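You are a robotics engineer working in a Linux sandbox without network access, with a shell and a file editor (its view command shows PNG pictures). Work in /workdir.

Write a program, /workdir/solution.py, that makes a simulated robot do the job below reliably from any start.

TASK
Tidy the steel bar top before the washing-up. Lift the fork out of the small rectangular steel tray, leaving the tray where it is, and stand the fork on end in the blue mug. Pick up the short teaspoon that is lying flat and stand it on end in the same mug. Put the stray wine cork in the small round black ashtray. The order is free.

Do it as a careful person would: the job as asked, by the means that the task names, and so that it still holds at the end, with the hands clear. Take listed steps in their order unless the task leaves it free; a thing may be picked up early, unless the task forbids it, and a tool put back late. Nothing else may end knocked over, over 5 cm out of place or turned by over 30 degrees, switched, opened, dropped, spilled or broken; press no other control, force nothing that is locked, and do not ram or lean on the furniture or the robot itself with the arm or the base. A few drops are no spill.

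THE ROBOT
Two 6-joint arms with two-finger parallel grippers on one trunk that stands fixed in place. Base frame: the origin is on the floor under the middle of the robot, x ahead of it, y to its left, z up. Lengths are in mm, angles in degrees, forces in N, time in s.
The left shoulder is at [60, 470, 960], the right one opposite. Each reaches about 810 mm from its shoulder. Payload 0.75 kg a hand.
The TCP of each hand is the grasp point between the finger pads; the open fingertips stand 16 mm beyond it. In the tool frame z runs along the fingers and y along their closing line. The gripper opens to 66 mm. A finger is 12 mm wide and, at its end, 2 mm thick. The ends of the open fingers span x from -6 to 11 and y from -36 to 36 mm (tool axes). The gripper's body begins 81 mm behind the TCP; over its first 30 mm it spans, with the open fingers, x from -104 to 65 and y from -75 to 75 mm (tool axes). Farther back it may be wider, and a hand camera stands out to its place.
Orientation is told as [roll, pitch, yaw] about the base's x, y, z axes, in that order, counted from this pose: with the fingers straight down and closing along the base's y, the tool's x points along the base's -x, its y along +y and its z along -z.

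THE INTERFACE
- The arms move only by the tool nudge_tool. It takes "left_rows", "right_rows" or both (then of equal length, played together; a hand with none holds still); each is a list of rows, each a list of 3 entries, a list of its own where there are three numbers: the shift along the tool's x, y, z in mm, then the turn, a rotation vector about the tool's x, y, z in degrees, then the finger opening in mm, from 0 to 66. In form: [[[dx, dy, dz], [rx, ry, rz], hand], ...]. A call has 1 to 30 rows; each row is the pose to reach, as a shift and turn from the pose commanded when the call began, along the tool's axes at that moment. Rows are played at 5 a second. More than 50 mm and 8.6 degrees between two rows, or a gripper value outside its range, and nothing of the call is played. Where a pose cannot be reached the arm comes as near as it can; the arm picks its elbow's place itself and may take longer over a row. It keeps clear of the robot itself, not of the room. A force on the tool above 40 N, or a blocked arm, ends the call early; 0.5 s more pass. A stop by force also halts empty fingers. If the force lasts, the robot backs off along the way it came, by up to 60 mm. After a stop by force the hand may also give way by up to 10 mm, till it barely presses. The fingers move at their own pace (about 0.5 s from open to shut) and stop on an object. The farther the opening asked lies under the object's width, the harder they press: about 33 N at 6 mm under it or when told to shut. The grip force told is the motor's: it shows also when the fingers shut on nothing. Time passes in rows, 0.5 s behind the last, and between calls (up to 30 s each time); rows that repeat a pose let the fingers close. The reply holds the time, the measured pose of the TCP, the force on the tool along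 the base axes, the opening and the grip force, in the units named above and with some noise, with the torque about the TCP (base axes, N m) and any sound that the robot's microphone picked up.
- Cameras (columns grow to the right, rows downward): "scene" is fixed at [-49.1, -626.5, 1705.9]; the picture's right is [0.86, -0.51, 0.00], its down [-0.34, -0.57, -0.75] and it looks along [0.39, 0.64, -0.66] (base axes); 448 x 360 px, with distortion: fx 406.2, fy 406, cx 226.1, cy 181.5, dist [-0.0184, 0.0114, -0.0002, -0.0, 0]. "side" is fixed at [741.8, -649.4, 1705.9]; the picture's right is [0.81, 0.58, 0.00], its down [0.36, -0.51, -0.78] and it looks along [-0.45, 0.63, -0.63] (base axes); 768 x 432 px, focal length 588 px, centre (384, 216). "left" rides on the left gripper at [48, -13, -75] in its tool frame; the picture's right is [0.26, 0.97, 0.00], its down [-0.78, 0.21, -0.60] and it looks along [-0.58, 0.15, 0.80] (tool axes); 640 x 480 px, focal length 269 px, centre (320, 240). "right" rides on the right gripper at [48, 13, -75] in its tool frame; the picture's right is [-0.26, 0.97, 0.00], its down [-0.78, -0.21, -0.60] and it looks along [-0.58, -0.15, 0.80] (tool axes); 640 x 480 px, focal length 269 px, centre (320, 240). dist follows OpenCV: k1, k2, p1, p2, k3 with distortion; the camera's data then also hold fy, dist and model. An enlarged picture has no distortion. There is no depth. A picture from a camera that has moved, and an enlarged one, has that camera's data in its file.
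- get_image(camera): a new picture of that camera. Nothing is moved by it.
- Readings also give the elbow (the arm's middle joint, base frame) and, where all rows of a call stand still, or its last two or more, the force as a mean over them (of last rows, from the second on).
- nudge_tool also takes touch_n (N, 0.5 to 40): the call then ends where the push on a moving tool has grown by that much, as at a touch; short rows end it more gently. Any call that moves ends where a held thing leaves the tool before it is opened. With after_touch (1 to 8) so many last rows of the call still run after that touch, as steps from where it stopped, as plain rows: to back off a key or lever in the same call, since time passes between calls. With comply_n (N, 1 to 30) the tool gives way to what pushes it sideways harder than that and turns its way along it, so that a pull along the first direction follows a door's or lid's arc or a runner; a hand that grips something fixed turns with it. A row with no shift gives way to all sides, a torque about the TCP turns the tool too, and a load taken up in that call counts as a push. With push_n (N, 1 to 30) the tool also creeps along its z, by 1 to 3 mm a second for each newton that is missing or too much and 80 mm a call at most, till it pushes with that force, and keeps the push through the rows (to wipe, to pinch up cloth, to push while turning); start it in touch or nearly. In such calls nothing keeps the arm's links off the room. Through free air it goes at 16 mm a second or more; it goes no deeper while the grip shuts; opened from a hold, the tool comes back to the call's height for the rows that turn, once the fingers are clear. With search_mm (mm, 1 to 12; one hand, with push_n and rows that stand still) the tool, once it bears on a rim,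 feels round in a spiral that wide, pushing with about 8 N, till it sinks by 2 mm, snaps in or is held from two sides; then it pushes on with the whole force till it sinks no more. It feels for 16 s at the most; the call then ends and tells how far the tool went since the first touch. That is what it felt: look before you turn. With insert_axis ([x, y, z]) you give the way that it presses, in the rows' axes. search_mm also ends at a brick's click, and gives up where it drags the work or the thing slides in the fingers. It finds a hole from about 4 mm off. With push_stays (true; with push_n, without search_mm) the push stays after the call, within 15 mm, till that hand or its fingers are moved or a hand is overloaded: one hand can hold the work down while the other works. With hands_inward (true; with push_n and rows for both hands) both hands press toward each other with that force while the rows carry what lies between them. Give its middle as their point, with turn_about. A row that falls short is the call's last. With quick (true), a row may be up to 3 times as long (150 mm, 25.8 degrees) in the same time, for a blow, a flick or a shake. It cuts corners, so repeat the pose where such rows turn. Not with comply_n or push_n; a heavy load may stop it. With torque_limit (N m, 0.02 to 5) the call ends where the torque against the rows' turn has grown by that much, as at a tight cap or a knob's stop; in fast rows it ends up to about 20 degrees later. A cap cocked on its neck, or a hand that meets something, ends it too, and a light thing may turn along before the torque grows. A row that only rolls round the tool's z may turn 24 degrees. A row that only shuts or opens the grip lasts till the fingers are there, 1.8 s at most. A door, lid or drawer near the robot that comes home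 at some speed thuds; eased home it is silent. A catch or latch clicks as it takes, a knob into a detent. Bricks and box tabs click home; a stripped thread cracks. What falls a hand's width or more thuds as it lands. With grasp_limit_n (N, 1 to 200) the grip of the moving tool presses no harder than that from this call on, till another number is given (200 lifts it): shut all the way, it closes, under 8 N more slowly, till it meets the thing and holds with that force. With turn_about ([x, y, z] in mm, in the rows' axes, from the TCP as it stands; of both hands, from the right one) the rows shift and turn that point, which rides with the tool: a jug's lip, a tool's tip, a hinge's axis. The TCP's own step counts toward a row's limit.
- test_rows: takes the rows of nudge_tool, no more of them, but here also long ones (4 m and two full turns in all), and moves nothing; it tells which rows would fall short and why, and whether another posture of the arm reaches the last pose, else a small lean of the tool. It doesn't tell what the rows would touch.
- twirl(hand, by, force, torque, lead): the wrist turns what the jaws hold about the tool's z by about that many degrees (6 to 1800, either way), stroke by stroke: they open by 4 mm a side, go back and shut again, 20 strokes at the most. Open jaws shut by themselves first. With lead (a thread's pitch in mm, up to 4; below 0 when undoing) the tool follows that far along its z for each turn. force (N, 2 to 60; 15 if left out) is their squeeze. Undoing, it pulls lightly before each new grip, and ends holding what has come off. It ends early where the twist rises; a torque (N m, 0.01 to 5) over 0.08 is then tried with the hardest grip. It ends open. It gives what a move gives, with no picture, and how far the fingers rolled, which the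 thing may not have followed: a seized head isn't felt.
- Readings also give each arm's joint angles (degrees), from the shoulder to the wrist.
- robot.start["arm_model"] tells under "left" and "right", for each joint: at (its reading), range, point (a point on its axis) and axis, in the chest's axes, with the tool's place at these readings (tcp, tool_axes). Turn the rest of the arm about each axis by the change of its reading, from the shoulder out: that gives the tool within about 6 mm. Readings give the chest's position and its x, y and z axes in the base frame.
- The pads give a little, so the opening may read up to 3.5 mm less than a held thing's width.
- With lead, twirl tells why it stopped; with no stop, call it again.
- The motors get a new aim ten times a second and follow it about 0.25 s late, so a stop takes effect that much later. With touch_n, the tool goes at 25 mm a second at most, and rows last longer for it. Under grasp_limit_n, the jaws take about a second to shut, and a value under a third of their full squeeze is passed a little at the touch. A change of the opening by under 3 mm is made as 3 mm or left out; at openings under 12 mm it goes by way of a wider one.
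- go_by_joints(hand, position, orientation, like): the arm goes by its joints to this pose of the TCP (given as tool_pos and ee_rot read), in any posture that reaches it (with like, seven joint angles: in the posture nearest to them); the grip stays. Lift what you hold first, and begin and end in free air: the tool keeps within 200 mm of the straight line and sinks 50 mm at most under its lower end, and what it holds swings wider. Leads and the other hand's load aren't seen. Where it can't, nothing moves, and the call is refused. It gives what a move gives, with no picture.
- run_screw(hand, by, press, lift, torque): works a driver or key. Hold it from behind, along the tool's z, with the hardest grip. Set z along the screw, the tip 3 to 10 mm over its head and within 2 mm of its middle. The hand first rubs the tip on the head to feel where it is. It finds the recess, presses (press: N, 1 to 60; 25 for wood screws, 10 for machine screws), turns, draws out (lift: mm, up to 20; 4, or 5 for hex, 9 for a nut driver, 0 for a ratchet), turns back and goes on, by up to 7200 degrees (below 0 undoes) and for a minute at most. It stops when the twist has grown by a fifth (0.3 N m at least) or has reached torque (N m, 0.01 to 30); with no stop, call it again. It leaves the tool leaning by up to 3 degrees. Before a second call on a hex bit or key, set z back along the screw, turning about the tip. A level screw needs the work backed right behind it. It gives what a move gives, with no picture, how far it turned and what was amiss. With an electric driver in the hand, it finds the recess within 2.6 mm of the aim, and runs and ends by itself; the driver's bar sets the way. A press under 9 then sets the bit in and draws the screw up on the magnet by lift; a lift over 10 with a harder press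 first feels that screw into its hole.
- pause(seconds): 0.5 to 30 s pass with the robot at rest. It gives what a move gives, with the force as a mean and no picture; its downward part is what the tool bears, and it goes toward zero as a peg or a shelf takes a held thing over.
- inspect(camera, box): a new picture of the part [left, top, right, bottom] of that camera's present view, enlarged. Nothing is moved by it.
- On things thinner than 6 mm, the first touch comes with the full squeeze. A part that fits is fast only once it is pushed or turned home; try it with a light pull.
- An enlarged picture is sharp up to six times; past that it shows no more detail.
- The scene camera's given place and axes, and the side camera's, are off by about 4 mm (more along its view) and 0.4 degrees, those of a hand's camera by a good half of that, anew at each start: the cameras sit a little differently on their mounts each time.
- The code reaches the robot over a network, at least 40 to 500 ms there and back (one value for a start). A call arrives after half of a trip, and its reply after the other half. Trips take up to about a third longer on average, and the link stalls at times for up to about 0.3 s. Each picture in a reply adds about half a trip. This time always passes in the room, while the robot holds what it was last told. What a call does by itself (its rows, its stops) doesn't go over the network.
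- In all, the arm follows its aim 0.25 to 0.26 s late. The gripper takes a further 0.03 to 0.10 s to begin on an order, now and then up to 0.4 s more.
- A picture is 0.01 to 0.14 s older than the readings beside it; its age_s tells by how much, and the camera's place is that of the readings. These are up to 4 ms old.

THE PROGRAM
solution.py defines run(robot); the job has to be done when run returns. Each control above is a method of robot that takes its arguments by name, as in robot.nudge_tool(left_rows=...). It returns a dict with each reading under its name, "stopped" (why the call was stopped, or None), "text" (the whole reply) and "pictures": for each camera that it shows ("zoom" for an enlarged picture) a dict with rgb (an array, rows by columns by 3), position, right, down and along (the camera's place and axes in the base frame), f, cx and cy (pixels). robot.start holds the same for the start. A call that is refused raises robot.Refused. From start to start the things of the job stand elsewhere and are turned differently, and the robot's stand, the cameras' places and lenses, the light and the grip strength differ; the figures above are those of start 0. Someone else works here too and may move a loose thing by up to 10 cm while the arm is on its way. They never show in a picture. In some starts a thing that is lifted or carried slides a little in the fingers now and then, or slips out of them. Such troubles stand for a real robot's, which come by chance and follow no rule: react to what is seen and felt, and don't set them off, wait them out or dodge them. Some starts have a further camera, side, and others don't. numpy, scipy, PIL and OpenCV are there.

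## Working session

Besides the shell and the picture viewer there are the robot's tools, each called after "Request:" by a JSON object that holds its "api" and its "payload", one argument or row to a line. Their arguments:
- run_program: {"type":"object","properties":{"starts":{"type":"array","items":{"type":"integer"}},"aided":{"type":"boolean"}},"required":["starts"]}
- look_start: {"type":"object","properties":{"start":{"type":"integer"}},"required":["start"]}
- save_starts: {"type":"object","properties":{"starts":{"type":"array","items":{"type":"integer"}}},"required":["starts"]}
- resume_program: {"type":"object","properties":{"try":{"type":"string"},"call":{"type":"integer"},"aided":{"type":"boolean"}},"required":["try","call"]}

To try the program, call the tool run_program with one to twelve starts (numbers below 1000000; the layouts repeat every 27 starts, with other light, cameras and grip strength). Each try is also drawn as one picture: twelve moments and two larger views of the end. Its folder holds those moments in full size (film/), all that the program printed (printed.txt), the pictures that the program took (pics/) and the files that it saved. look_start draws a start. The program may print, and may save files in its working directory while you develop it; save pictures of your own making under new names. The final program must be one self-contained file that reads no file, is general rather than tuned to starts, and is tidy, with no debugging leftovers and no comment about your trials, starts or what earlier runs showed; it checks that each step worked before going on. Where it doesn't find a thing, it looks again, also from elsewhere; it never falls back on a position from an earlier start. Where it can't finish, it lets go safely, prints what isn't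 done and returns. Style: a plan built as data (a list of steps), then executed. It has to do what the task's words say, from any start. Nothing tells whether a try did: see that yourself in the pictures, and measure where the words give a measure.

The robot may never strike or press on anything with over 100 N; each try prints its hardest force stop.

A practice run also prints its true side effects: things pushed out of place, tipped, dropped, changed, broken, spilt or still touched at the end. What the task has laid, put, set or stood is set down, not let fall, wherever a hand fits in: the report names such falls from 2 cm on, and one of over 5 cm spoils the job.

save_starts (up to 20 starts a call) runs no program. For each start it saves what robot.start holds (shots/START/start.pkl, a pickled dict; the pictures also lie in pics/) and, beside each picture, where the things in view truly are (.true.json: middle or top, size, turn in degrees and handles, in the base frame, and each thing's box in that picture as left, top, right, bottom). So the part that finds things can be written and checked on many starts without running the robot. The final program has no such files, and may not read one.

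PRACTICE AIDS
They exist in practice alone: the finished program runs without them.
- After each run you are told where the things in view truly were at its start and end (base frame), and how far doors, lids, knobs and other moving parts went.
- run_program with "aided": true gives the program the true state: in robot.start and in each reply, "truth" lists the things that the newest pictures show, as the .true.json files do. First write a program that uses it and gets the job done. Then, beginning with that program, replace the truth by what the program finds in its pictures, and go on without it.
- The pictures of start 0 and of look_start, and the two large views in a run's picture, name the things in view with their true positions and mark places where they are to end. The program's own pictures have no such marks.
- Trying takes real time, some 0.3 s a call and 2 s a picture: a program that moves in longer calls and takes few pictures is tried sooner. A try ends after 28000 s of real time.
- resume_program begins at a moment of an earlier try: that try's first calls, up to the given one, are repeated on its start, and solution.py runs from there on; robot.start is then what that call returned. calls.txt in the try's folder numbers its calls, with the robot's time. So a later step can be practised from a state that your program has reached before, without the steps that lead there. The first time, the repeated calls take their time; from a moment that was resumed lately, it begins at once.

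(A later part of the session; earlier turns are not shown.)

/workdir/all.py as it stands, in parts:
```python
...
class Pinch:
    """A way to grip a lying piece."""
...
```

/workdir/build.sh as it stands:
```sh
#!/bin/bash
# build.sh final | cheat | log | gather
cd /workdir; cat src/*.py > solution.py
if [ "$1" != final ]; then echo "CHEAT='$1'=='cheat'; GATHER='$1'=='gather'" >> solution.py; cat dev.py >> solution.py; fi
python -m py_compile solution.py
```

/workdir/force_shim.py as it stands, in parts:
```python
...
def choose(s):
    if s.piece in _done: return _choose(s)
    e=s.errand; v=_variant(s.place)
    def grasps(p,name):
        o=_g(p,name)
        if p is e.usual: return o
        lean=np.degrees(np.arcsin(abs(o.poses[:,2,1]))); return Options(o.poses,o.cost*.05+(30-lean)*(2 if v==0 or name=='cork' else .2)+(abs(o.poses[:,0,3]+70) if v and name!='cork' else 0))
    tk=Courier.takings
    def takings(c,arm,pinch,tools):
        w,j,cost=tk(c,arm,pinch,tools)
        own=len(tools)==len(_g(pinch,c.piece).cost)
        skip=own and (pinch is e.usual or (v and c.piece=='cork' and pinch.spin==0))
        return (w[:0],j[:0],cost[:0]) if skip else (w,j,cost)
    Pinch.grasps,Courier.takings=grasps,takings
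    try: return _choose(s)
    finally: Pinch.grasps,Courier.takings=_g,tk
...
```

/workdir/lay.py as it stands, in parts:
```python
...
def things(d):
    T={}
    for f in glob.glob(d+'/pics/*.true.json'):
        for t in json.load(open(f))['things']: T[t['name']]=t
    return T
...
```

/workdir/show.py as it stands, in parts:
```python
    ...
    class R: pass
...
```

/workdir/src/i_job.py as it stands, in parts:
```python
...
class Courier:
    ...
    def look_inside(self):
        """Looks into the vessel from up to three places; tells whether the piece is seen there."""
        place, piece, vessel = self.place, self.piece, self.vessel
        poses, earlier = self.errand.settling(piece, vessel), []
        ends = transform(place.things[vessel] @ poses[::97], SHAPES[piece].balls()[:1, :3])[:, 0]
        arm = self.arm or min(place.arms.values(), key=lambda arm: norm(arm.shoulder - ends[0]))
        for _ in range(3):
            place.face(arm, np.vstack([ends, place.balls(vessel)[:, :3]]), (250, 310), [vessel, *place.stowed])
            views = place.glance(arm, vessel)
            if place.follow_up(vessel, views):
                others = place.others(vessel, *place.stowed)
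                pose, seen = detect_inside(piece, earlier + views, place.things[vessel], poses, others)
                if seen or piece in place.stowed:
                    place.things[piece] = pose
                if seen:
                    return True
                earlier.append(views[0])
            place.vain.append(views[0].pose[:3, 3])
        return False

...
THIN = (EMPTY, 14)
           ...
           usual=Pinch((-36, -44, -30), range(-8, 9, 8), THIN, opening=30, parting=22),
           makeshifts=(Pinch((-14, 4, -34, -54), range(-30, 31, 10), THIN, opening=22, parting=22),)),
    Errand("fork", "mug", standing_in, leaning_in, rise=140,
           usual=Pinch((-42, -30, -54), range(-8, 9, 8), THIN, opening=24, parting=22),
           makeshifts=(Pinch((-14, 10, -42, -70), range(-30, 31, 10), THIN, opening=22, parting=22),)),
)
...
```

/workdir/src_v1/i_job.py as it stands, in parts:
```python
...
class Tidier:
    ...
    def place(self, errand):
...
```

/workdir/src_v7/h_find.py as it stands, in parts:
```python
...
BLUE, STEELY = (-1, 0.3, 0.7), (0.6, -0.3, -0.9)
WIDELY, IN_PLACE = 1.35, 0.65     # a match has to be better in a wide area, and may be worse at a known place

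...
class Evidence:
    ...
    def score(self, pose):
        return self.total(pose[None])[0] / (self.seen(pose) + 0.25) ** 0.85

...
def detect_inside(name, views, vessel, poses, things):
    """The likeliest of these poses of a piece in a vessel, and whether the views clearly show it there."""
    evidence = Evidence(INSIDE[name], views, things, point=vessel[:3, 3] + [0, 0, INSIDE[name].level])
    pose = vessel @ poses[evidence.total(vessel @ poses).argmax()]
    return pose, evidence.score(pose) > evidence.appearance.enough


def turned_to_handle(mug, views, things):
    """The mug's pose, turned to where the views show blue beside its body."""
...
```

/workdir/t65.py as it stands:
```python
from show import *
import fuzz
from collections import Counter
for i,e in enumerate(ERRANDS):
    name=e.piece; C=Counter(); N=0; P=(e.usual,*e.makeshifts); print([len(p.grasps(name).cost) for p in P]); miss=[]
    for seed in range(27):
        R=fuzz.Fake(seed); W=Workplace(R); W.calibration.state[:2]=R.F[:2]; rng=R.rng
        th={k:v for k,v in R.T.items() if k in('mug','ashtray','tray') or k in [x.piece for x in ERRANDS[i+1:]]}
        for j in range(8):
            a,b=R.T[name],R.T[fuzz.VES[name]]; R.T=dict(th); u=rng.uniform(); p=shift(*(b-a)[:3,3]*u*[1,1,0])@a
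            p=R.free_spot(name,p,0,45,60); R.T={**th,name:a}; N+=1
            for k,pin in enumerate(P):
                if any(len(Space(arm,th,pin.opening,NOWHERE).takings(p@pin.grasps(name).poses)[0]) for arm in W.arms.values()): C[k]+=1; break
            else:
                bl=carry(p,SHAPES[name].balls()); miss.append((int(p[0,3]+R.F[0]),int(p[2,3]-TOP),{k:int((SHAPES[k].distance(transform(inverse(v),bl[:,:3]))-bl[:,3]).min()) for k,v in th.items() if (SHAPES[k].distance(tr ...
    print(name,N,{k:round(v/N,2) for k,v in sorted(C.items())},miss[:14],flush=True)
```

```bash
cd /workdir; cat runs/034_start5/printed.txt | cut -c1-220; echo; cat runs/034_start12/printed.txt | cut -c1-220; cat fuzz.py
```

```text
cork right makeshift x 1 lean -10 tilt -39 spin 90 True
cork left usual x -0 lean 0 tilt -0 spin 0 False
cork inside 0.3
teaspoon left makeshift x -66 lean -10 tilt -39 spin 0 True
Setback: [120 take teaspoon] the fingers have not closed on the teaspoon
teaspoon left makeshift x -66 lean -10 tilt -39 spin 0 True
Setback: [166 approach teaspoon] the teaspoon is not seen under the hand
teaspoon right usual x -39 lean 0 tilt 16 spin 0 False
teaspoon inside 0.22
fork right makeshift x -70 lean -10 tilt -0 spin 0 True
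Setback: [228 take fork] the right arm stopped: stopped in row 5 (right hand): the held thing left the tool; the commanded pose is now the measured one
fork right makeshift x -70 lean -10 tilt -0 spin 0 True
Setback: [262 take fork] the fingers have not closed on the fork
fork right makeshift x -68 lean -10 tilt 8 spin 0 True
Setback: [280 take fork] the fingers have not closed on the fork
fork right makeshift x -68 lean -10 tilt 8 spin 0 True
Setback: [313 take fork] the fingers have not closed on the fork
fork right makeshift x -68 lean -10 tilt 8 spin 0 True
fork right usual x -42 lean 0 tilt -0 spin 0 False
fork inside 0.1
fork inside 0.09
fork inside 0.1
cpu 134 calls 404

cork left makeshift x 1 lean -20 tilt 8 spin 0 True
cork left usual x -1 lean 0 tilt 8 spin 0 False
cork inside 0.3
teaspoon right makeshift x -14 lean -30 tilt -0 spin 0 True
teaspoon right usual x -39 lean 0 tilt 16 spin 0 False
teaspoon inside 0.2
fork right makeshift x 10 lean 30 tilt -0 spin 0 True
Setback: [219 approach fork] the fork is not where it was
fork inside 0.1
fork inside 0.13
fork inside 0.14
Setback: [260 confirm fork] the fork is not in the mug
fork inside 0.1
fork inside 0.11
fork inside 0.13
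Setback: [303 confirm fork] the fork is not in the mug
fork inside 0.13
fork inside 0.11
fork inside 0.14
Setback: [349 confirm fork] the fork is not in the mug
fork inside 0.13
fork inside 0.15
cpu 168 calls 391
"""fault injection on a kinematic stand-in: fuzz.py FROM TO [severity]"""
from show import *
from multiprocessing import Pool
from collections import Counter
import io,contextlib,lib,traceback
cv2.setNumThreads(1); G=lib.__dict__
SEV=float(sys.argv[3]) if len(sys.argv)>3 else 1
VES={'cork':'ashtray','teaspoon':'mug','fork':'mug'}
class Refused(Exception): pass
class Fake:
    Refused=Refused
    def __init__(s,seed):
        s.rng=rng=np.random.default_rng(seed); i=seed%27; F,th=layout(i); s.F=F-[2,1.3,0]
        s.start=pickle.load(open(f'shots/{i}/start.pkl','rb')); s.T=T={}; th['mug']=shift(2,1.3)@th['mug']
        for k in SHAPES: T[k]=resting_poses(k,(np.r_[th[k][:2,3],heading(th[k])]+rng.normal(size=3)*[2,2,1.5])[None],T)[0]
        s.q={h:own(h,s.start[h+'_joint angles']) for h in HANDS}; s.sh={h:SHOULDERS[h]-s.F for h in HANDS}
        s.cmd={h:s.tool(h) for h in HANDS}; s.gap=dict.fromkeys(HANDS,66.); s.held=dict.fromkeys(HANDS); s.fz=dict.fromkeys(HANDS,0.)
        s.inside=set(); s.ev=[]; s.bad=[]; s.n=0; s.gone=set(); s.snag=None; s.budget=Counter()
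    def p(s,x,kind=None,most=99):
        if s.rng.random()<x*SEV and s.budget[kind]<most: s.budget[kind]+=1; return True
        return False
    def tool(s,h): return links(s.sh[h],s.q[h])[1]
    def reply(s,stopped=None):
        r={'stopped':stopped}
        for h in HANDS:
            m=-1 if h=='left' else 1
            r[h+'_joint angles']=np.round(np.insert(s.q[h]*[m,1,1,m,1,m],2,0),1).tolist(); r[h+'_finger_gap']=round(s.gap[h]+s.rng.normal()*.1,1); r[h+'_contact_force']=[0,0,s.fz[h]+s.rng.normal()*2]
        return r
    def free_spot(s,k,p,lo,hi,spin):
        for j in range(400):
            a=s.rng.uniform(0,6.3); xy=p[:2,3]+s.rng.uniform(lo,hi+j/4)*np.r_[np.cos(a),np.sin(a)]
            q=resting_poses(k,np.r_[xy,heading(p)+s.rng.uniform(-spin,spin)][None],{n:t for n,t in s.T.items() if n!=k})[0]; b=carry(q,SHAPES[k].balls())
            if (room_distance(b[:,:3],{n:t for n,t in s.T.items() if n!=k and not(k=='fork' and n=='tray')})-b[:,3]).min()>(8 if lo else 0) and (b[:,:2]>np.min(STEEL,1)+5).all(): return q
        return p
    def let(s,h,slip):
        k,rel=s.held[h]; s.held[h]=None; p=s.tool(h)@rel; b=carry(p,SHAPES[k].balls()); low=b[b[:,2].argmin()]; v=s.T[VES[k]]
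        if norm((p[:2,3] if k=='cork' else low[:2])-v[:2,3])<(16 if k=='cork' else 30):
            P=v@(rolling_in if k=='cork' else leaning_in)(k,VES[k]); s.T[k]=P[s.rng.integers(len(P))] if k=='cork' or s.p(.2) else P[norm(P[:,:3,0]-p[:3,0]*[3,3,1],axis=1).argmin()]; s.inside.add(k); s.ev.append(k[0]+'>in')
        else: s.T[k]=s.free_spot(k,p,0,25 if slip else 2,40 if slip else 1); s.ev.append(k[0]+'>top')
        if not slip and low[2]-low[3]>TOP+30: s.bad.append(f'dropped {k} from {low[2]-low[3]-TOP:.0f}')
    def nudge_tool(s,**k):
        (key,rows),=k.items(); h=key[:-5]; s.n+=1; prev=np.eye(4)
        if s.n>1500: raise RuntimeError('endless')
        if not 1<=len(rows)<=30: s.bad.append('rows'); raise Refused('rows')
        for d,r,o in rows:
            p=twist([*r,*d]); u=untwist(inverse(prev)@p); prev=p
            if not 0<=o<=66 or norm(u[:3])>8.6 or norm(u[3:])>50: s.bad.append(f'refused {u} {o}'); raise Refused('limit')
        base=s.cmd[h]; stopped=None; moving=norm(rows[-1][0])>10
        fault=None
        if moving and s.held[h] and s.p(.07,'slip',4): fault='slip'
        elif moving and s.p(.02,'force',4): fault='force'
        if fault: rows=rows[:s.rng.integers(1,len(rows)+1)]
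        for d,r,o in rows:
            s.cmd[h]=t=base@twist([*r,*d]); floor=TOP
            if s.held[h]:
                n,rel=s.held[h]; pts=transform(t@rel,SHAPES[n].line(SHAPES[n].along[0],SHAPES[n].along[-1],2.5)); low=pts[pts[:,2].argmin()]; bottom=low[2]-(11 if n=='cork' else 1)
                if norm(low[:2]-s.T[VES[n]][:2,3])<32 and bottom<TOP+90:
                    if s.snag is None: s.snag=n!='cork' and s.p(.2,'snag',4)
                    floor+=6+35*s.snag
                else: s.snag=None
            else:
                pts=transform(t,np.vstack([finger_corners(s.gap[h],x) for x in(-1,1)])); low=pts[pts[:,2].argmin()]; bottom=low[2]
            if floor==TOP and SHAPES['tray'].inset(transform(inverse(s.T['tray']),low[None]))[0]>3: floor+=4
            pen=max(0,floor-bottom); s.fz[h]=pen*.8+5*(pen>0)
            J=np.array([solve(s.sh[h],shift(z=pen)@t,f,spare=6) for f in(1,-1)]); c=np.nan_to_num(abs(J-s.q[h]).max(1),nan=999)
            if c.min()<999: s.q[h]=J[c.argmin()]
            if s.held[h] and o>s.gap[h]+1: s.let(h,False)
            if not s.held[h]:
                for n in set(VES)&set(s.T)-s.inside:
                    at=(inverse(s.T[n])@s.tool(h))[:3,3]; w=19.5 if n=='cork' else 7.5
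                    if o<w<s.gap[h] and abs(at[0])<SHAPES[n].along[-1] and abs(at[1])<10 and at[2]<26 and not s.p(.1,'miss',3):
                        s.held[h]=n,inverse(s.tool(h))@s.T.pop(n); s.gap[h]=w; s.ev.append(n[0]+h[0]); break
                else: s.gap[h]=o
        if fault=='slip' and s.held[h]: s.ev.append('slip'); s.let(h,True); s.gap[h]=0.; stopped='the held thing left the tool'
        if fault=='force': s.ev.append('force'); stopped='force on the tool'
        if stopped: s.cmd[h]=s.tool(h)
        if moving and s.p(.025,'move',2):
            n=s.rng.choice(['cork','teaspoon','ashtray','mug'])
            if n in s.T and n not in s.inside and not any(VES[x]==n for x in s.inside) and min(norm(s.tool(g)[:3,3]-s.T[n][:3,3]) for g in HANDS)>150:
                s.T[n]=s.free_spot(n,s.T[n],30,70,60); s.ev.append('moved '+n)
        return s.reply(stopped)
    def picture(s,c):
        p=dict(s.start['pictures'][c])
        if c in HANDS:
            t=shift(*s.F)@s.tool(c)@hand_camera(c); p.update(position=t[:3,3],right=t[:3,0],down=t[:3,1],along=t[:3,2])
        return p
    def get_image(s,camera): return {'pictures':{camera:s.picture(camera)}}
    def inspect(s,camera,box):
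        hh,w=s.start['pictures'][camera]['rgb'].shape[:2]
        if not(0<=box[0]<box[2]<=w and 0<=box[1]<box[3]<=hh): s.bad.append(f'box {box}')
        return {'pictures':{'zoom':s.picture(camera)}}
def one(seed):
    R=Fake(seed); T=R.T
    def learn(s,view,camera,*a): s.state[:2]=R.F[:2]; s.fits[camera]+=1; s.fits['bar']+=1; return view
    def noisy(p): return shift(*R.rng.normal(size=2))@p
    def detect(name,views,area,things):
        if name not in T or R.p(.08) or (name in R.inside and (name!='cork' or R.rng.random()<.5)): return None
        p=T[name]; return noisy(p) if ((p[:2,3]>np.min(area,1))&(p[:2,3]<np.max(area,1))).all() else None
    def again(name,views,pose,things): return noisy(T[name]) if name in T and norm((T[name]-pose)[:2,3])<12 and not R.p(.15) else None
    def inside(name,views,ves,poses,things):
        return (T[name],not R.p(.3)) if name in R.inside else (ves@poses[R.rng.integers(len(poses))],False)
    Calibration.learn=learn; G.update(detect=detect,detect_again=again,detect_inside=inside,turned_to_handle=lambda m,v,t:m,give=lambda j:(np.zeros(6),np.full(6,1e-3)),RANDOM=np.random.default_rng(0))
    out=io.StringIO(); t0=time.time()
    with contextlib.redirect_stdout(out):
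        try: run(R)
        except Exception: R.bad.append(traceback.format_exc(limit=-3))
    lines=out.getvalue().splitlines(); ok=len(R.inside)==3 and not R.bad and not any('Not done' in l for l in lines)
    if ok: return f'{seed} ok {len(lines)} setbacks {time.time()-t0:.0f}s'
    return f"{seed} FAIL {' '.join(R.ev)} | {R.bad[:3]} | {[(k.replace('Setback: ',''),len(list(g))) for k,g in groupby(lines)]} | { {k:np.r_[v[:2,3],heading(v)].round().tolist() for k,v in T.items()} }"
if __name__=='__main__':
    for l in Pool(2).imap(one,range(int(sys.argv[1]),int(sys.argv[2]))): print(l,flush=True)
```

```bash
cd /workdir; python - <<'E'
import re
p='src/i_job.py'; s=open(p).read()
s=s.replace("Pinch((-14, 4, -34, -54), range(-30, 31, 10), THIN, opening=22, parting=22)","Pinch((-14, 4, -34), range(-16, 17, 8), THIN, opening=22, parting=22)")
s=s.replace("Pinch((-14, 10, -42, -70), range(-30, 31, 10), THIN, opening=22, parting=22)","Pinch((-14, 10, -42), range(-16, 17, 8), THIN, opening=22, parting=22)")
s=s.replace("""                pose, seen = detect_inside(piece, earlier + views, place.things[vessel], poses, others)
                if seen or piece in place.stowed:
""","""                pose, clarity = detect_inside(piece, earlier + views, place.things[vessel], poses, others)
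                seen = clarity > (1 if piece in place.stowed else WIDELY)
                if seen or piece in place.stowed:
""")
open(p,'w').write(s)
p='src/h_find.py'; s=open(p).read()
s=s.replace('''"""The likeliest of these poses of a piece in a vessel, and whether the views clearly show it there."""''','''"""The likeliest of these poses of a piece in a vessel, and how clearly the views show it there (1: enough)."""''')
s=s.replace("return pose, evidence.score(pose) > evidence.appearance.enough\n\n\ndef turned","return pose, evidence.score(pose) / evidence.appearance.enough\n\n\ndef turned")
s=s.replace("WIDELY, IN_PLACE = 1.35, 0.65     # a match has to be better in a wide area, and may be worse at a known place","UNEXPECTED, EXPECTED = 1.35, 0.65     # a match has to be better without a clue, and may be worse at a known place")
s=s.replace("WIDELY","UNEXPECTED").replace("IN_PLACE","EXPECTED")
open(p,'w').write(s)
p='src/i_job.py'; s=open(p).read(); s=s.replace("WIDELY","UNEXPECTED"); open(p,'w').write(s)
p='fuzz.py'; s=open(p).read(); s=s.replace("(T[name],not R.p(.3))","(T[name],2*(not R.p(.3)))"); open(p,'w').write(s)
E
grep -n "UNEXPECTED\|EXPECTED" src/*.py; cat lib.py | head -30; ./build.sh log; time python t65.py
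```

```text
src/h_find.py:8:UNEXPECTED, EXPECTED = 1.35, 0.65     # a match has to be better without a clue, and may be worse at a known place
src/h_find.py:142:    enough = evidence.appearance.enough * (UNEXPECTED if np.ptp(area, axis=1).max() > 300 else 1)
src/h_find.py:150:    return pose if evidence.score(pose) > EXPECTED * evidence.appearance.enough else None
src/i_job.py:388:                seen = clarity > (1 if piece in place.stowed else UNEXPECTED)
import glob,pickle,time,sys,os
os.environ.setdefault('OMP_NUM_THREADS','1'); os.environ.setdefault('OPENBLAS_NUM_THREADS','1')
exec(compile(''.join(open(f).read() for f in sorted(glob.glob('/workdir/src/*.py'))),'/workdir/all.py','exec'))
open('/workdir/all.py','w').write(''.join(open(f).read() for f in sorted(glob.glob('/workdir/src/*.py'))))
from mont import mont
from itertools import groupby
import lay
np.set_printoptions(suppress=True,linewidth=170,precision=1)
NM={'table bin':'bin','sleeve of plastic cups':'cups','mug':'mug','ashtray':'ashtray','sausage tray':'tray','wine cork':'cork','teaspoon':'teaspoon','fork':'fork'}
def truth_pose(t,F):
    c=np.array(t['centre'])-F; p=shift(c[0],c[1],t['foot_top_z'][0])@turn(Z,t['yaw'])
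    return p@shift(-18) if t['name']=='mug' else p
def layout(i):
    T=lay.things(f'/workdir/shots/{i}'); F=np.array(T['fork']['centre'])*[1,1,0]
    th={NM[k]:truth_pose(t,F) for k,t in T.items() if k in NM}
    th.setdefault('bin',shift(195,335,920)); th.setdefault('tray',shift(0,0,920)@turn(Z,145)); return F,th
def own(h,q):
    s=-1 if h=='left' else 1
    return np.array([s*q[0],q[1],q[3],s*q[4],q[5],s*q[6]])
[130, 390, 78]
cork 216 {0: 0.8, 1: 0.12, 2: 0.03} [(336, 8, {'ashtray': 1}), (366, 8, {'ashtray': 0}), (420, 8, {'ashtray': 0}), (424, 8, {'ashtray': 2}), (316, 8, {'ashtray': 1}), (316, 8, {'ashtray': 0}), (442, 8, {'ashtray': 2}), (343, 8, {'ashtray': 1}), (376, 8, {'ashtray': 1})]
[234, 390]
teaspoon 216 {0: 0.76, 1: 0.09} [(651, 0, {'mug': 3}), (502, 0, {'mug': 3, 'tray': 15}), (502, 0, {'mug': 5, 'tray': 18}), (572, 0, {'mug': 2}), (589, 0, {'mug': 2}), (572, 0, {'mug': 8}), (603, 0, {'mug': 12}), (629, 0, {'mug': 2}), (573, 0, {'mug': 1}), (597, 0, {'mug': 2}), (556, 0, {'mug': 5}), (560, 0, {'mug': 6}), (635, 0, {'mug': 0}), (675, 0, {'mug': 2})]
[234, 390]
fork 216 {0: 0.62, 1: 0.21} [(651, 0, {'mug': 3}), (629, 0, {'mug': 7}), (634, 0, {'mug': 1, 'tray': 1}), (466, 0, {'tray': 4}), (656, 0, {'mug': 6}), (540, 0, {'mug': 16}), (518, 0, {'tray': 7}), (509, 16, {'tray': -11}), (632, 0, {'mug': 18}), (671, 0, {'mug': 2}), (496, 7, {'tray': -10}), (602, 0, {'mug': 9}), (567, 0, {'mug': 2}), (471, 0, {'mug': 5, 'tray': -5})]
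real	0m19.231s
user	0m18.985s
sys	0m0.212s
```

```bash
cd /workdir; python - <<'E'
s=open('force_shim.py').read()
s=s.replace("o.cost*.05+(30-lean)*(2 if v==0 or name=='cork' else .2)+(abs(o.poses[:,0,3]+70) if v and name!='cork' else 0)","o.cost*.05+(30-lean)*2+(abs(o.poses[:,0,3]-(10 if v else -14)) if name!='cork' else 0)")
s=s.replace("if s.piece in _done: return","if s.piece in _done or s.piece=='cork': return")
open('force_shim.py','w').write(s)
E
./build.sh log && cat force_shim.py >> solution.py; python -m py_compile solution.py
```

```text
(no output)
```

Request:
{"api": "run_program", "payload": {
  "starts": [2,5,12,22,8,17],
  "aided": true
}}

```text
start 2: the program ran to its end; ended at 361 s after 226 calls; force stops 0; side effects: none; picture: runs/035_start2/film.png
truly, at the start (base frame, mm): fork middle [420.0, -230.0, 935.0], turned 178.0 degrees; mug middle [537.0, -60.0, 968.0], turned 0.0 degrees; teaspoon middle [396.0, -75.0, 927.0], turned 5.0 degrees; wine cork middle [326.0, -11.0, 931.0], turned -156.0 degrees; ashtray middle [435.0, 129.0, 934.0], turned 60.0 degrees; white beer tap middle [470.0, 535.0, 1275.0], turned to -0.0 degrees (shut 0.0, open 50.0); dark beer tap middle [470.0, 335.0, 1275.0], turned to 0.0 degrees (shut 0.0, open 50.0); sausage tray middle [420.0, -230.0, 932.0], turned 145.0 degrees; cherry beer tap middle [470.0, 225.0, 1275.0], turned to -0.0 degrees (shut 0.0, open 50.0); sleeve of plastic cups middle [525.0, 250.0, 1020.0], turned 0.0 degrees; spray bottle middle [635.0, 285.0, 1039.0], turned -70.0 degrees
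truly, at the end (base frame, mm): fork middle [547.0, -65.0, 1010.0], turned -169.0 degrees; mug middle [537.0, -60.0, 968.0], turned 0.0 degrees; teaspoon middle [538.0, -43.0, 992.0], turned -111.0 degrees; wine cork middle [432.0, 128.0, 939.0], turned -147.0 degrees; ashtray middle [435.0, 129.0, 934.0], turned 60.0 degrees; white beer tap middle [470.0, 535.0, 1275.0], turned to -0.0 degrees (shut 0.0, open 50.0); dark beer tap middle [470.0, 335.0, 1275.0], turned to 0.0 degrees (shut 0.0, open 50.0); cherry beer tap middle [470.0, 225.0, 1275.0], turned to -0.0 degrees (shut 0.0, open 50.0); sleeve of plastic cups middle [525.0, 250.0, 1020.0], turned 0.0 degrees; sink spout middle [602.0, -602.0, 1035.0], turned to -26.0 degrees (shut -42.0, open 42.0); sausage tray middle [420.0, -230.0, 932.0], turned 145.0 degrees; spray bottle middle [635.0, 285.0, 1039.0], turned -70.0 degrees
truly, parts that move: white beer tap turns from 0 (shut) to 50 (open) degrees: -0 at the start, -0 to -0 on the way, -0 at the end; dark beer tap turns from 0 (shut) to 50 (open) degrees: 0 at the start, 0 to 0 on the way, 0 at the end; cherry beer tap turns from 0 (shut) to 50 (open) degrees: -0 at the start, -0 to -0 on the way, -0 at the end; sink spout turns from -42 (shut) to 42 (open) degrees: -26 at the start, -26 to -26 on the way, -26 at the end; hot tap turns from 0 (shut) to 180 (open) degrees: 0 at the start, 0 to 0 on the way, 0 at the end; spray bottle trigger turns from 0 (shut) to 20 (open) degrees: -0 at the start, -0 to -0 on the way, -0 at the end
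cork left usual x -1 lean -10 tilt -8 spin 0 False
cork inside 0.31
teaspoon right makeshift x -17 lean 16 tilt 15 spin 0 True
teaspoon right usual x -39 lean 0 tilt 16 spin 0 False
teaspoon inside 0.17
fork right makeshift x -14 lean -16 tilt -0 spin 0 True
fork right usual x -42 lean 0 tilt -0 spin 0 False
fork inside 0.17
cpu 65 calls 226

start 5: the program ran to its end; ended at 2471 s after 1021 calls; force stops 0; side effects: none; picture: runs/035_start5/film.png
truly, at the start (base frame, mm): fork middle [420.0, -230.0, 935.0], turned 178.0 degrees; mug middle [650.0, -60.0, 968.0], turned 79.0 degrees; teaspoon middle [355.0, -19.0, 927.0], turned -41.0 degrees; wine cork middle [462.0, 45.0, 931.0], turned 122.0 degrees; ashtray middle [312.0, 200.0, 934.0], turned -120.0 degrees; white beer tap middle [470.0, 535.0, 1275.0], turned to -0.0 degrees (shut 0.0, open 50.0); dark beer tap middle [470.0, 335.0, 1275.0], turned to 0.0 degrees (shut 0.0, open 50.0); cherry beer tap middle [470.0, 225.0, 1275.0], turned to -0.0 degrees (shut 0.0, open 50.0); sleeve of plastic cups middle [525.0, 250.0, 1020.0], turned 0.0 degrees; sink spout middle [602.0, -602.0, 1035.0], turned to -26.0 degrees (shut -42.0, open 42.0); sausage tray middle [420.0, -230.0, 932.0], turned 145.0 degrees; spray bottle trigger middle [625.0, 313.0, 1113.0], turned to -0.0 degrees (shut 0.0, open 20.0); spray bottle middle [635.0, 285.0, 1039.0], turned -70.0 degrees; hot tap middle [679.0, -581.0, 967.0], turned to 0.0 degrees (shut 0.0, open 180.0)
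truly, at the end (base frame, mm): fork middle [349.0, -44.0, 929.0], turned 54.0 degrees; mug middle [650.0, -60.0, 968.0], turned 79.0 degrees; teaspoon middle [662.0, -59.0, 991.0], turned -129.0 degrees; wine cork middle [308.0, 197.0, 939.0], turned -13.0 degrees; ashtray middle [312.0, 200.0, 934.0], turned -119.0 degrees; white beer tap middle [470.0, 535.0, 1275.0], turned to -0.0 degrees (shut 0.0, open 50.0); dark beer tap middle [470.0, 335.0, 1275.0], turned to 0.0 degrees (shut 0.0, open 50.0); cherry beer tap middle [470.0, 225.0, 1275.0], turned to -0.0 degrees (shut 0.0, open 50.0); sleeve of plastic cups middle [525.0, 250.0, 1020.0], turned 0.0 degrees; sink spout middle [602.0, -602.0, 1035.0], turned to -26.0 degrees (shut -42.0, open 42.0); sausage tray middle [420.0, -230.0, 932.0], turned 145.0 degrees; spray bottle trigger middle [625.0, 313.0, 1113.0], turned to -0.0 degrees (shut 0.0, open 20.0); spray bottle middle [635.0, 285.0, 1039.0], turned -70.0 degrees
truly, parts that move: white beer tap turns from 0 (shut) to 50 (open) degrees: -0 at the start, -0 to -0 on the way, -0 at the end; dark beer tap turns from 0 (shut) to 50 (open) degrees: 0 at the start, 0 to 0 on the way, 0 at the end; cherry beer tap turns from 0 (shut) to 50 (open) degrees: -0 at the start, -0 to -0 on the way, -0 at the end; sink spout turns from -42 (shut) to 42 (open) degrees: -26 at the start, -26 to -26 on the way, -26 at the end; spray bottle trigger turns from 0 (shut) to 20 (open) degrees: -0 at the start, -0 to -0 on the way, -0 at the end; hot tap turns from 0 (shut) to 180 (open) degrees: 0 at the start, 0 to 0 on the way, 0 at the end; amber beer tap turns from 0 (shut) to 50 (open) degrees: 0 at the start, 0 to 0 on the way, 0 at the end; blonde beer tap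 turns from 0 (shut) to 50 (open) degrees: -0 at the start, -0 to -0 on the way, -0 at the end
rk inside 0.29
teaspoon right makeshift x 4 lean -16 tilt -0 spin 0 True
teaspoon right usual x -46 lean 0 tilt 8 spin 0 False
Setback: [122 take teaspoon] the right arm stopped: stopped in row 7 (right hand): the held thing left the tool; the commanded pose is now the measured one
Setback: [148 approach teaspoon] the teaspoon is not seen under the hand
teaspoon right usual x -46 lean 0 tilt 8 spin 0 False
teaspoon inside 0.25
fork right makeshift x 9 lean -16 tilt 8 spin 0 True
Setback: [222 approach fork] the fork is not where it was
fork inside 0.11
fork inside 0.11
fork inside 0.12
Setback: [263 confirm fork] the fork is not in the mug
fork inside 0.13
fork inside 0.12
fork inside 0.12
Setback: [308 confirm fork] the fork is not in the mug
fork inside 0.13
fork inside 0.13
fork inside 0.12
Setback: [349 confirm fork] the fork is not in the mug
fork inside 0.11
fork inside 0.11
fork inside 0.12
Setback: [394 confirm fork] the fork is not in the mug
fork inside 0.09
fork inside 0.09
fork inside 0.1
Setback: [440 confirm fork] the fork is not in the mug
fork inside 0.11
fork inside 0.13
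fork inside 0.15
Setback: [485 confirm fork] the fork is not in the mug
fork inside 0.12
fork inside 0.11
fork inside 0.11
Setback: [532 confirm fork] the fork is not in the mug
fork inside 0.11
fork inside 0.12
fork inside 0.12
Setback: [574 confirm fork] the fork is not in the mug
fork inside 0.13
fork inside 0.12
fork inside 0.1
Setback: [619 confirm fork] the fork is not in the mug
fork inside 0.12
fork inside 0.11
fork inside 0.1
Setback: [664 confirm fork] the fork is not in the mug
fork inside 0.11
fork inside 0.11
fork inside 0.09
Setback: [705 confirm fork] the fork is not in the mug
fork inside 0.12
fork inside 0.12
fork inside 0.12
Setback: [751 confirm fork] the fork is not in the mug
fork inside 0.11
fork inside 0.11
fork inside 0.12
Setback: [795 confirm fork] the fork is not in the mug
fork inside 0.11
fork inside 0.11
fork inside 0.09
Setback: [840 confirm fork] the fork is not in the mug
fork inside 0.11
fork inside 0.11
fork inside 0.09
Setback: [884 confirm fork] the fork is not in the mug
fork inside 0.12
fork inside 0.11
fork inside 0.12
Setback: [928 confirm fork] the fork is not in the mug
fork inside 0.09
fork inside 0.11
fork inside 0.1
Setback: [976 confirm fork] the fork is not in the mug
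fork inside 0.11
fork inside 0.11
fork inside 0.12
Setback: [1019 confirm fork] the fork is not in the mug
Not done: put the fork in the mug
cpu 605 calls 1021

start 12: the program ran to its end; ended at 415 s after 267 calls; force stops 0; side effects: none; picture: runs/035_start12/film.png
truly, at the start (base frame, mm): fork middle [420.0, -230.0, 935.0], turned 178.0 degrees; mug middle [610.0, -134.0, 968.0], turned -84.0 degrees; teaspoon middle [390.0, -25.0, 927.0], turned -163.0 degrees; wine cork middle [330.0, 75.0, 931.0], turned 83.0 degrees; ashtray middle [417.0, 235.0, 934.0], turned 73.0 degrees; dark beer tap middle [470.0, 335.0, 1275.0], turned to 0.0 degrees (shut 0.0, open 50.0); cherry beer tap middle [470.0, 225.0, 1275.0], turned to -0.0 degrees (shut 0.0, open 50.0); sleeve of plastic cups middle [525.0, 250.0, 1020.0], turned 0.0 degrees; sink spout middle [602.0, -602.0, 1035.0], turned to -26.0 degrees (shut -42.0, open 42.0); sausage tray middle [420.0, -230.0, 932.0], turned 145.0 degrees; spray bottle middle [635.0, 285.0, 1039.0], turned -70.0 degrees; hot tap middle [679.0, -581.0, 967.0], turned to 0.0 degrees (shut 0.0, open 180.0)
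truly, at the end (base frame, mm): fork middle [627.0, -111.0, 1011.0], turned -165.0 degrees; mug middle [610.0, -134.0, 968.0], turned -84.0 degrees; teaspoon middle [631.0, -111.0, 991.0], turned -170.0 degrees; wine cork middle [413.0, 238.0, 939.0], turned -154.0 degrees; ashtray middle [415.0, 239.0, 934.0], turned 73.0 degrees; dark beer tap middle [470.0, 335.0, 1275.0], turned to 0.0 degrees (shut 0.0, open 50.0); cherry beer tap middle [470.0, 225.0, 1275.0], turned to -0.0 degrees (shut 0.0, open 50.0); sleeve of plastic cups middle [525.0, 250.0, 1020.0], turned 0.0 degrees; sink spout middle [602.0, -602.0, 1035.0], turned to -26.0 degrees (shut -42.0, open 42.0); sausage tray middle [420.0, -230.0, 932.0], turned 145.0 degrees; spray bottle middle [635.0, 285.0, 1039.0], turned -70.0 degrees
truly, parts that move: dark beer tap turns from 0 (shut) to 50 (open) degrees: 0 at the start, 0 to 0 on the way, 0 at the end; cherry beer tap turns from 0 (shut) to 50 (open) degrees: -0 at the start, -0 to -0 on the way, -0 at the end; sink spout turns from -42 (shut) to 42 (open) degrees: -26 at the start, -26 to -26 on the way, -26 at the end; hot tap turns from 0 (shut) to 180 (open) degrees: 0 at the start, 0 to 0 on the way, 0 at the end
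Setback: [33 approach cork] the cork is not seen under the hand
cork left usual x 1 lean 0 tilt 8 spin 0 False
cork inside 0.29
teaspoon right makeshift x -12 lean -16 tilt 8 spin 0 True
teaspoon right usual x -43 lean 0 tilt 32 spin 0 False
Setback: [132 take teaspoon] the fingers have not closed on the teaspoon
teaspoon right usual x -40 lean 8 tilt 16 spin 0 False
teaspoon inside 0.17
fork right makeshift x -14 lean -16 tilt -0 spin 0 True
fork right usual x -42 lean 0 tilt -0 spin 0 False
fork inside 0.2
cpu 70 calls 267

start 22: the program ran to its end; ended at 375 s after 243 calls; force stops 0; side effects: none; picture: runs/035_start22/film.png
truly, at the start (base frame, mm): fork middle [420.0, -230.0, 935.0], turned 178.0 degrees; mug middle [628.0, -69.0, 968.0], turned -27.0 degrees; teaspoon middle [406.0, -74.0, 927.0], turned -177.0 degrees; wine cork middle [392.0, -24.0, 931.0], turned 4.0 degrees; ashtray middle [418.0, 186.0, 934.0], turned 8.0 degrees; white beer tap middle [470.0, 535.0, 1275.0], turned to -0.0 degrees (shut 0.0, open 50.0); dark beer tap middle [470.0, 335.0, 1275.0], turned to 0.0 degrees (shut 0.0, open 50.0); sausage tray middle [420.0, -230.0, 932.0], turned 145.0 degrees; cherry beer tap middle [470.0, 225.0, 1275.0], turned to -0.0 degrees (shut 0.0, open 50.0); sleeve of plastic cups middle [525.0, 250.0, 1020.0], turned 0.0 degrees; spray bottle trigger middle [625.0, 313.0, 1113.0], turned to -0.0 degrees (shut 0.0, open 20.0); spray bottle middle [635.0, 285.0, 1039.0], turned -70.0 degrees
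truly, at the end (base frame, mm): fork middle [638.0, -56.0, 1008.0], turned -165.0 degrees; mug middle [628.0, -69.0, 968.0], turned -27.0 degrees; teaspoon middle [635.0, -48.0, 992.0], turned -161.0 degrees; wine cork middle [415.0, 190.0, 939.0], turned 72.0 degrees; ashtray middle [417.0, 186.0, 934.0], turned 8.0 degrees; white beer tap middle [470.0, 535.0, 1275.0], turned to -0.0 degrees (shut 0.0, open 50.0); dark beer tap middle [470.0, 335.0, 1275.0], turned to 0.0 degrees (shut 0.0, open 50.0); cherry beer tap middle [470.0, 225.0, 1275.0], turned to -0.0 degrees (shut 0.0, open 50.0); sink spout middle [602.0, -602.0, 1035.0], turned to -26.0 degrees (shut -42.0, open 42.0); sleeve of plastic cups middle [525.0, 250.0, 1020.0], turned 0.0 degrees; sausage tray middle [420.0, -230.0, 932.0], turned 145.0 degrees; spray bottle middle [635.0, 285.0, 1039.0], turned -70.0 degrees
truly, parts that move: white beer tap turns from 0 (shut) to 50 (open) degrees: -0 at the start, -0 to -0 on the way, -0 at the end; dark beer tap turns from 0 (shut) to 50 (open) degrees: 0 at the start, 0 to 0 on the way, 0 at the end; cherry beer tap turns from 0 (shut) to 50 (open) degrees: -0 at the start, -0 to -0 on the way, -0 at the end; spray bottle trigger turns from 0 (shut) to 20 (open) degrees: -0 at the start, -0 to -0 on the way, -0 at the end; sink spout turns from -42 (shut) to 42 (open) degrees: -26 at the start, -26 to -26 on the way, -26 at the end
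cork left usual x -2 lean 10 tilt 16 spin 0 False
cork inside 0.32
teaspoon left makeshift x 11 lean -16 tilt -38 spin 0 True
teaspoon right usual x -46 lean 0 tilt 8 spin 0 False
Setback: [117 take teaspoon] the fingers have not closed on the teaspoon
teaspoon right usual x -39 lean 0 tilt 16 spin 0 False
teaspoon inside 0.15
fork right makeshift x 9 lean -16 tilt 8 spin 0 True
fork right usual x -42 lean 0 tilt -0 spin 0 False
fork inside 0.22
cpu 62 calls 243

start 8: the program ran to its end; ended at 441 s after 231 calls; force stops 0; side effects: none; picture: runs/035_start8/film.png
truly, at the start (base frame, mm): fork middle [420.0, -130.0, 935.0], turned 178.0 degrees; mug middle [642.0, 37.0, 968.0], turned -53.0 degrees; teaspoon middle [346.0, 55.0, 927.0], turned 177.0 degrees; wine cork middle [393.0, 114.0, 931.0], turned 150.0 degrees; ashtray middle [443.0, 206.0, 934.0], turned 71.0 degrees; cherry beer tap middle [470.0, 325.0, 1275.0], turned to -0.0 degrees (shut 0.0, open 50.0); sink spout middle [602.0, -502.0, 1035.0], turned to -26.0 degrees (shut -42.0, open 42.0); dark beer tap middle [470.0, 435.0, 1275.0], turned to 0.0 degrees (shut 0.0, open 50.0); sleeve of plastic cups middle [525.0, 350.0, 1020.0], turned 0.0 degrees; sausage tray middle [420.0, -130.0, 932.0], turned 145.0 degrees; hot tap middle [679.0, -481.0, 967.0], turned to 0.0 degrees (shut 0.0, open 180.0); table bin middle [615.0, 205.0, 1005.0], turned 0.0 degrees; cold tap middle [679.0, -607.0, 967.0], turned to -0.0 degrees (shut 0.0, open 180.0)
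truly, at the end (base frame, mm): fork middle [652.0, 51.0, 1010.0], turned -178.0 degrees; mug middle [643.0, 37.0, 968.0], turned -52.0 degrees; teaspoon middle [656.0, 52.0, 991.0], turned 177.0 degrees; wine cork middle [443.0, 210.0, 939.0], turned 166.0 degrees; ashtray middle [444.0, 211.0, 934.0], turned 71.0 degrees; dark beer tap middle [470.0, 435.0, 1275.0], turned to 0.0 degrees (shut 0.0, open 50.0); cherry beer tap middle [470.0, 325.0, 1275.0], turned to -0.0 degrees (shut 0.0, open 50.0); sleeve of plastic cups middle [525.0, 350.0, 1020.0], turned 0.0 degrees; spray bottle trigger middle [625.0, 413.0, 1113.0], turned to -0.0 degrees (shut 0.0, open 20.0); sink spout middle [602.0, -502.0, 1035.0], turned to -26.0 degrees (shut -42.0, open 42.0); spray bottle middle [635.0, 385.0, 1039.0], turned -70.0 degrees
truly, parts that move: cherry beer tap turns from 0 (shut) to 50 (open) degrees: -0 at the start, -0 to -0 on the way, -0 at the end; sink spout turns from -42 (shut) to 42 (open) degrees: -26 at the start, -26 to -26 on the way, -26 at the end; dark beer tap turns from 0 (shut) to 50 (open) degrees: 0 at the start, 0 to 0 on the way, 0 at the end; hot tap turns from 0 (shut) to 180 (open) degrees: 0 at the start, 0 to 0 on the way, 0 at the end; cold tap turns from 0 (shut) to 180 (open) degrees: -0 at the start, -0 to -0 on the way, -0 at the end; spray bottle trigger turns from 0 (shut) to 20 (open) degrees: -0 at the start, -0 to -0 on the way, -0 at the end
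cork left usual x -0 lean 0 tilt -0 spin 0 False
cork inside 0.32
teaspoon left makeshift x -14 lean 16 tilt -0 spin 0 True
teaspoon left usual x -40 lean 0 tilt -16 spin 0 False
teaspoon inside 0.14
fork right makeshift x -9 lean 16 tilt 23 spin 0 True
fork left usual x -38 lean -8 tilt -16 spin 0 False
fork inside 0.19
cpu 66 calls 231

start 17: the program ran to its end; ended at 391 s after 232 calls; force stops 0; side effects: none; picture: runs/035_start17/film.png
truly, at the start (base frame, mm): fork middle [420.0, -230.0, 935.0], turned 178.0 degrees; mug middle [630.0, -66.0, 968.0], turned 12.0 degrees; teaspoon middle [407.0, -24.0, 927.0], turned -54.0 degrees; wine cork middle [407.0, 166.0, 931.0], turned -91.0 degrees; ashtray middle [315.0, 171.0, 934.0], turned 96.0 degrees; white beer tap middle [470.0, 535.0, 1275.0], turned to -0.0 degrees (shut 0.0, open 50.0); dark beer tap middle [470.0, 335.0, 1275.0], turned to 0.0 degrees (shut 0.0, open 50.0); amber beer tap middle [470.0, 690.0, 1275.0], turned to 0.0 degrees (shut 0.0, open 50.0); cherry beer tap middle [470.0, 225.0, 1275.0], turned to -0.0 degrees (shut 0.0, open 50.0); sleeve of plastic cups middle [525.0, 250.0, 1020.0], turned 0.0 degrees; sink spout middle [602.0, -602.0, 1035.0], turned to -26.0 degrees (shut -42.0, open 42.0); sausage tray middle [420.0, -230.0, 932.0], turned 145.0 degrees; spray bottle trigger middle [625.0, 313.0, 1113.0], turned to -0.0 degrees (shut 0.0, open 20.0); spray bottle middle [635.0, 285.0, 1039.0], turned -70.0 degrees; hot tap middle [679.0, -581.0, 967.0], turned to 0.0 degrees (shut 0.0, open 180.0)
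truly, at the end (base frame, mm): fork middle [639.0, -63.0, 1008.0], turned -154.0 degrees; mug middle [630.0, -66.0, 968.0], turned 12.0 degrees; teaspoon middle [636.0, -57.0, 992.0], turned -111.0 degrees; wine cork middle [314.0, 175.0, 939.0], turned -92.0 degrees; ashtray middle [313.0, 172.0, 934.0], turned 96.0 degrees; white beer tap middle [470.0, 535.0, 1275.0], turned to -0.0 degrees (shut 0.0, open 50.0); dark beer tap middle [470.0, 335.0, 1275.0], turned to 0.0 degrees (shut 0.0, open 50.0); amber beer tap middle [470.0, 690.0, 1275.0], turned to 0.0 degrees (shut 0.0, open 50.0); cherry beer tap middle [470.0, 225.0, 1275.0], turned to -0.0 degrees (shut 0.0, open 50.0); sleeve of plastic cups middle [525.0, 250.0, 1020.0], turned 0.0 degrees; sink spout middle [602.0, -602.0, 1035.0], turned to -26.0 degrees (shut -42.0, open 42.0); sausage tray middle [420.0, -230.0, 932.0], turned 145.0 degrees; spray bottle trigger middle [625.0, 313.0, 1113.0], turned to -0.0 degrees (shut 0.0, open 20.0); spray bottle middle [635.0, 285.0, 1039.0], turned -70.0 degrees
truly, parts that move: white beer tap turns from 0 (shut) to 50 (open) degrees: -0 at the start, -0 to -0 on the way, -0 at the end; dark beer tap turns from 0 (shut) to 50 (open) degrees: 0 at the start, 0 to 0 on the way, 0 at the end; amber beer tap turns from 0 (shut) to 50 (open) degrees: 0 at the start, 0 to 0 on the way, 0 at the end; cherry beer tap turns from 0 (shut) to 50 (open) degrees: -0 at the start, -0 to -0 on the way, -0 at the end; sink spout turns from -42 (shut) to 42 (open) degrees: -26 at the start, -26 to -26 on the way, -26 at the end; spray bottle trigger turns from 0 (shut) to 20 (open) degrees: -0 at the start, -0 to -0 on the way, -0 at the end; hot tap turns from 0 (shut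) to 180 (open) degrees: 0 at the start, 0 to 0 on the way, 0 at the end; bucket handle turns from 0 (shut) to 240 (open) degrees: -0 at the start, -0 to -0 on the way, -0 at the end
cork left usual x 0 lean 0 tilt -0 spin 0 False
cork inside 0.31
teaspoon right makeshift x -14 lean 16 tilt -0 spin 0 True
teaspoon right usual x -38 lean 0 tilt 8 spin 0 False
teaspoon inside 0.17
fork right makeshift x -14 lean -16 tilt -0 spin 0 True
fork right usual x -40 lean 0 tilt 8 spin 0 False
fork inside 0.18
cpu 58 calls 232
```

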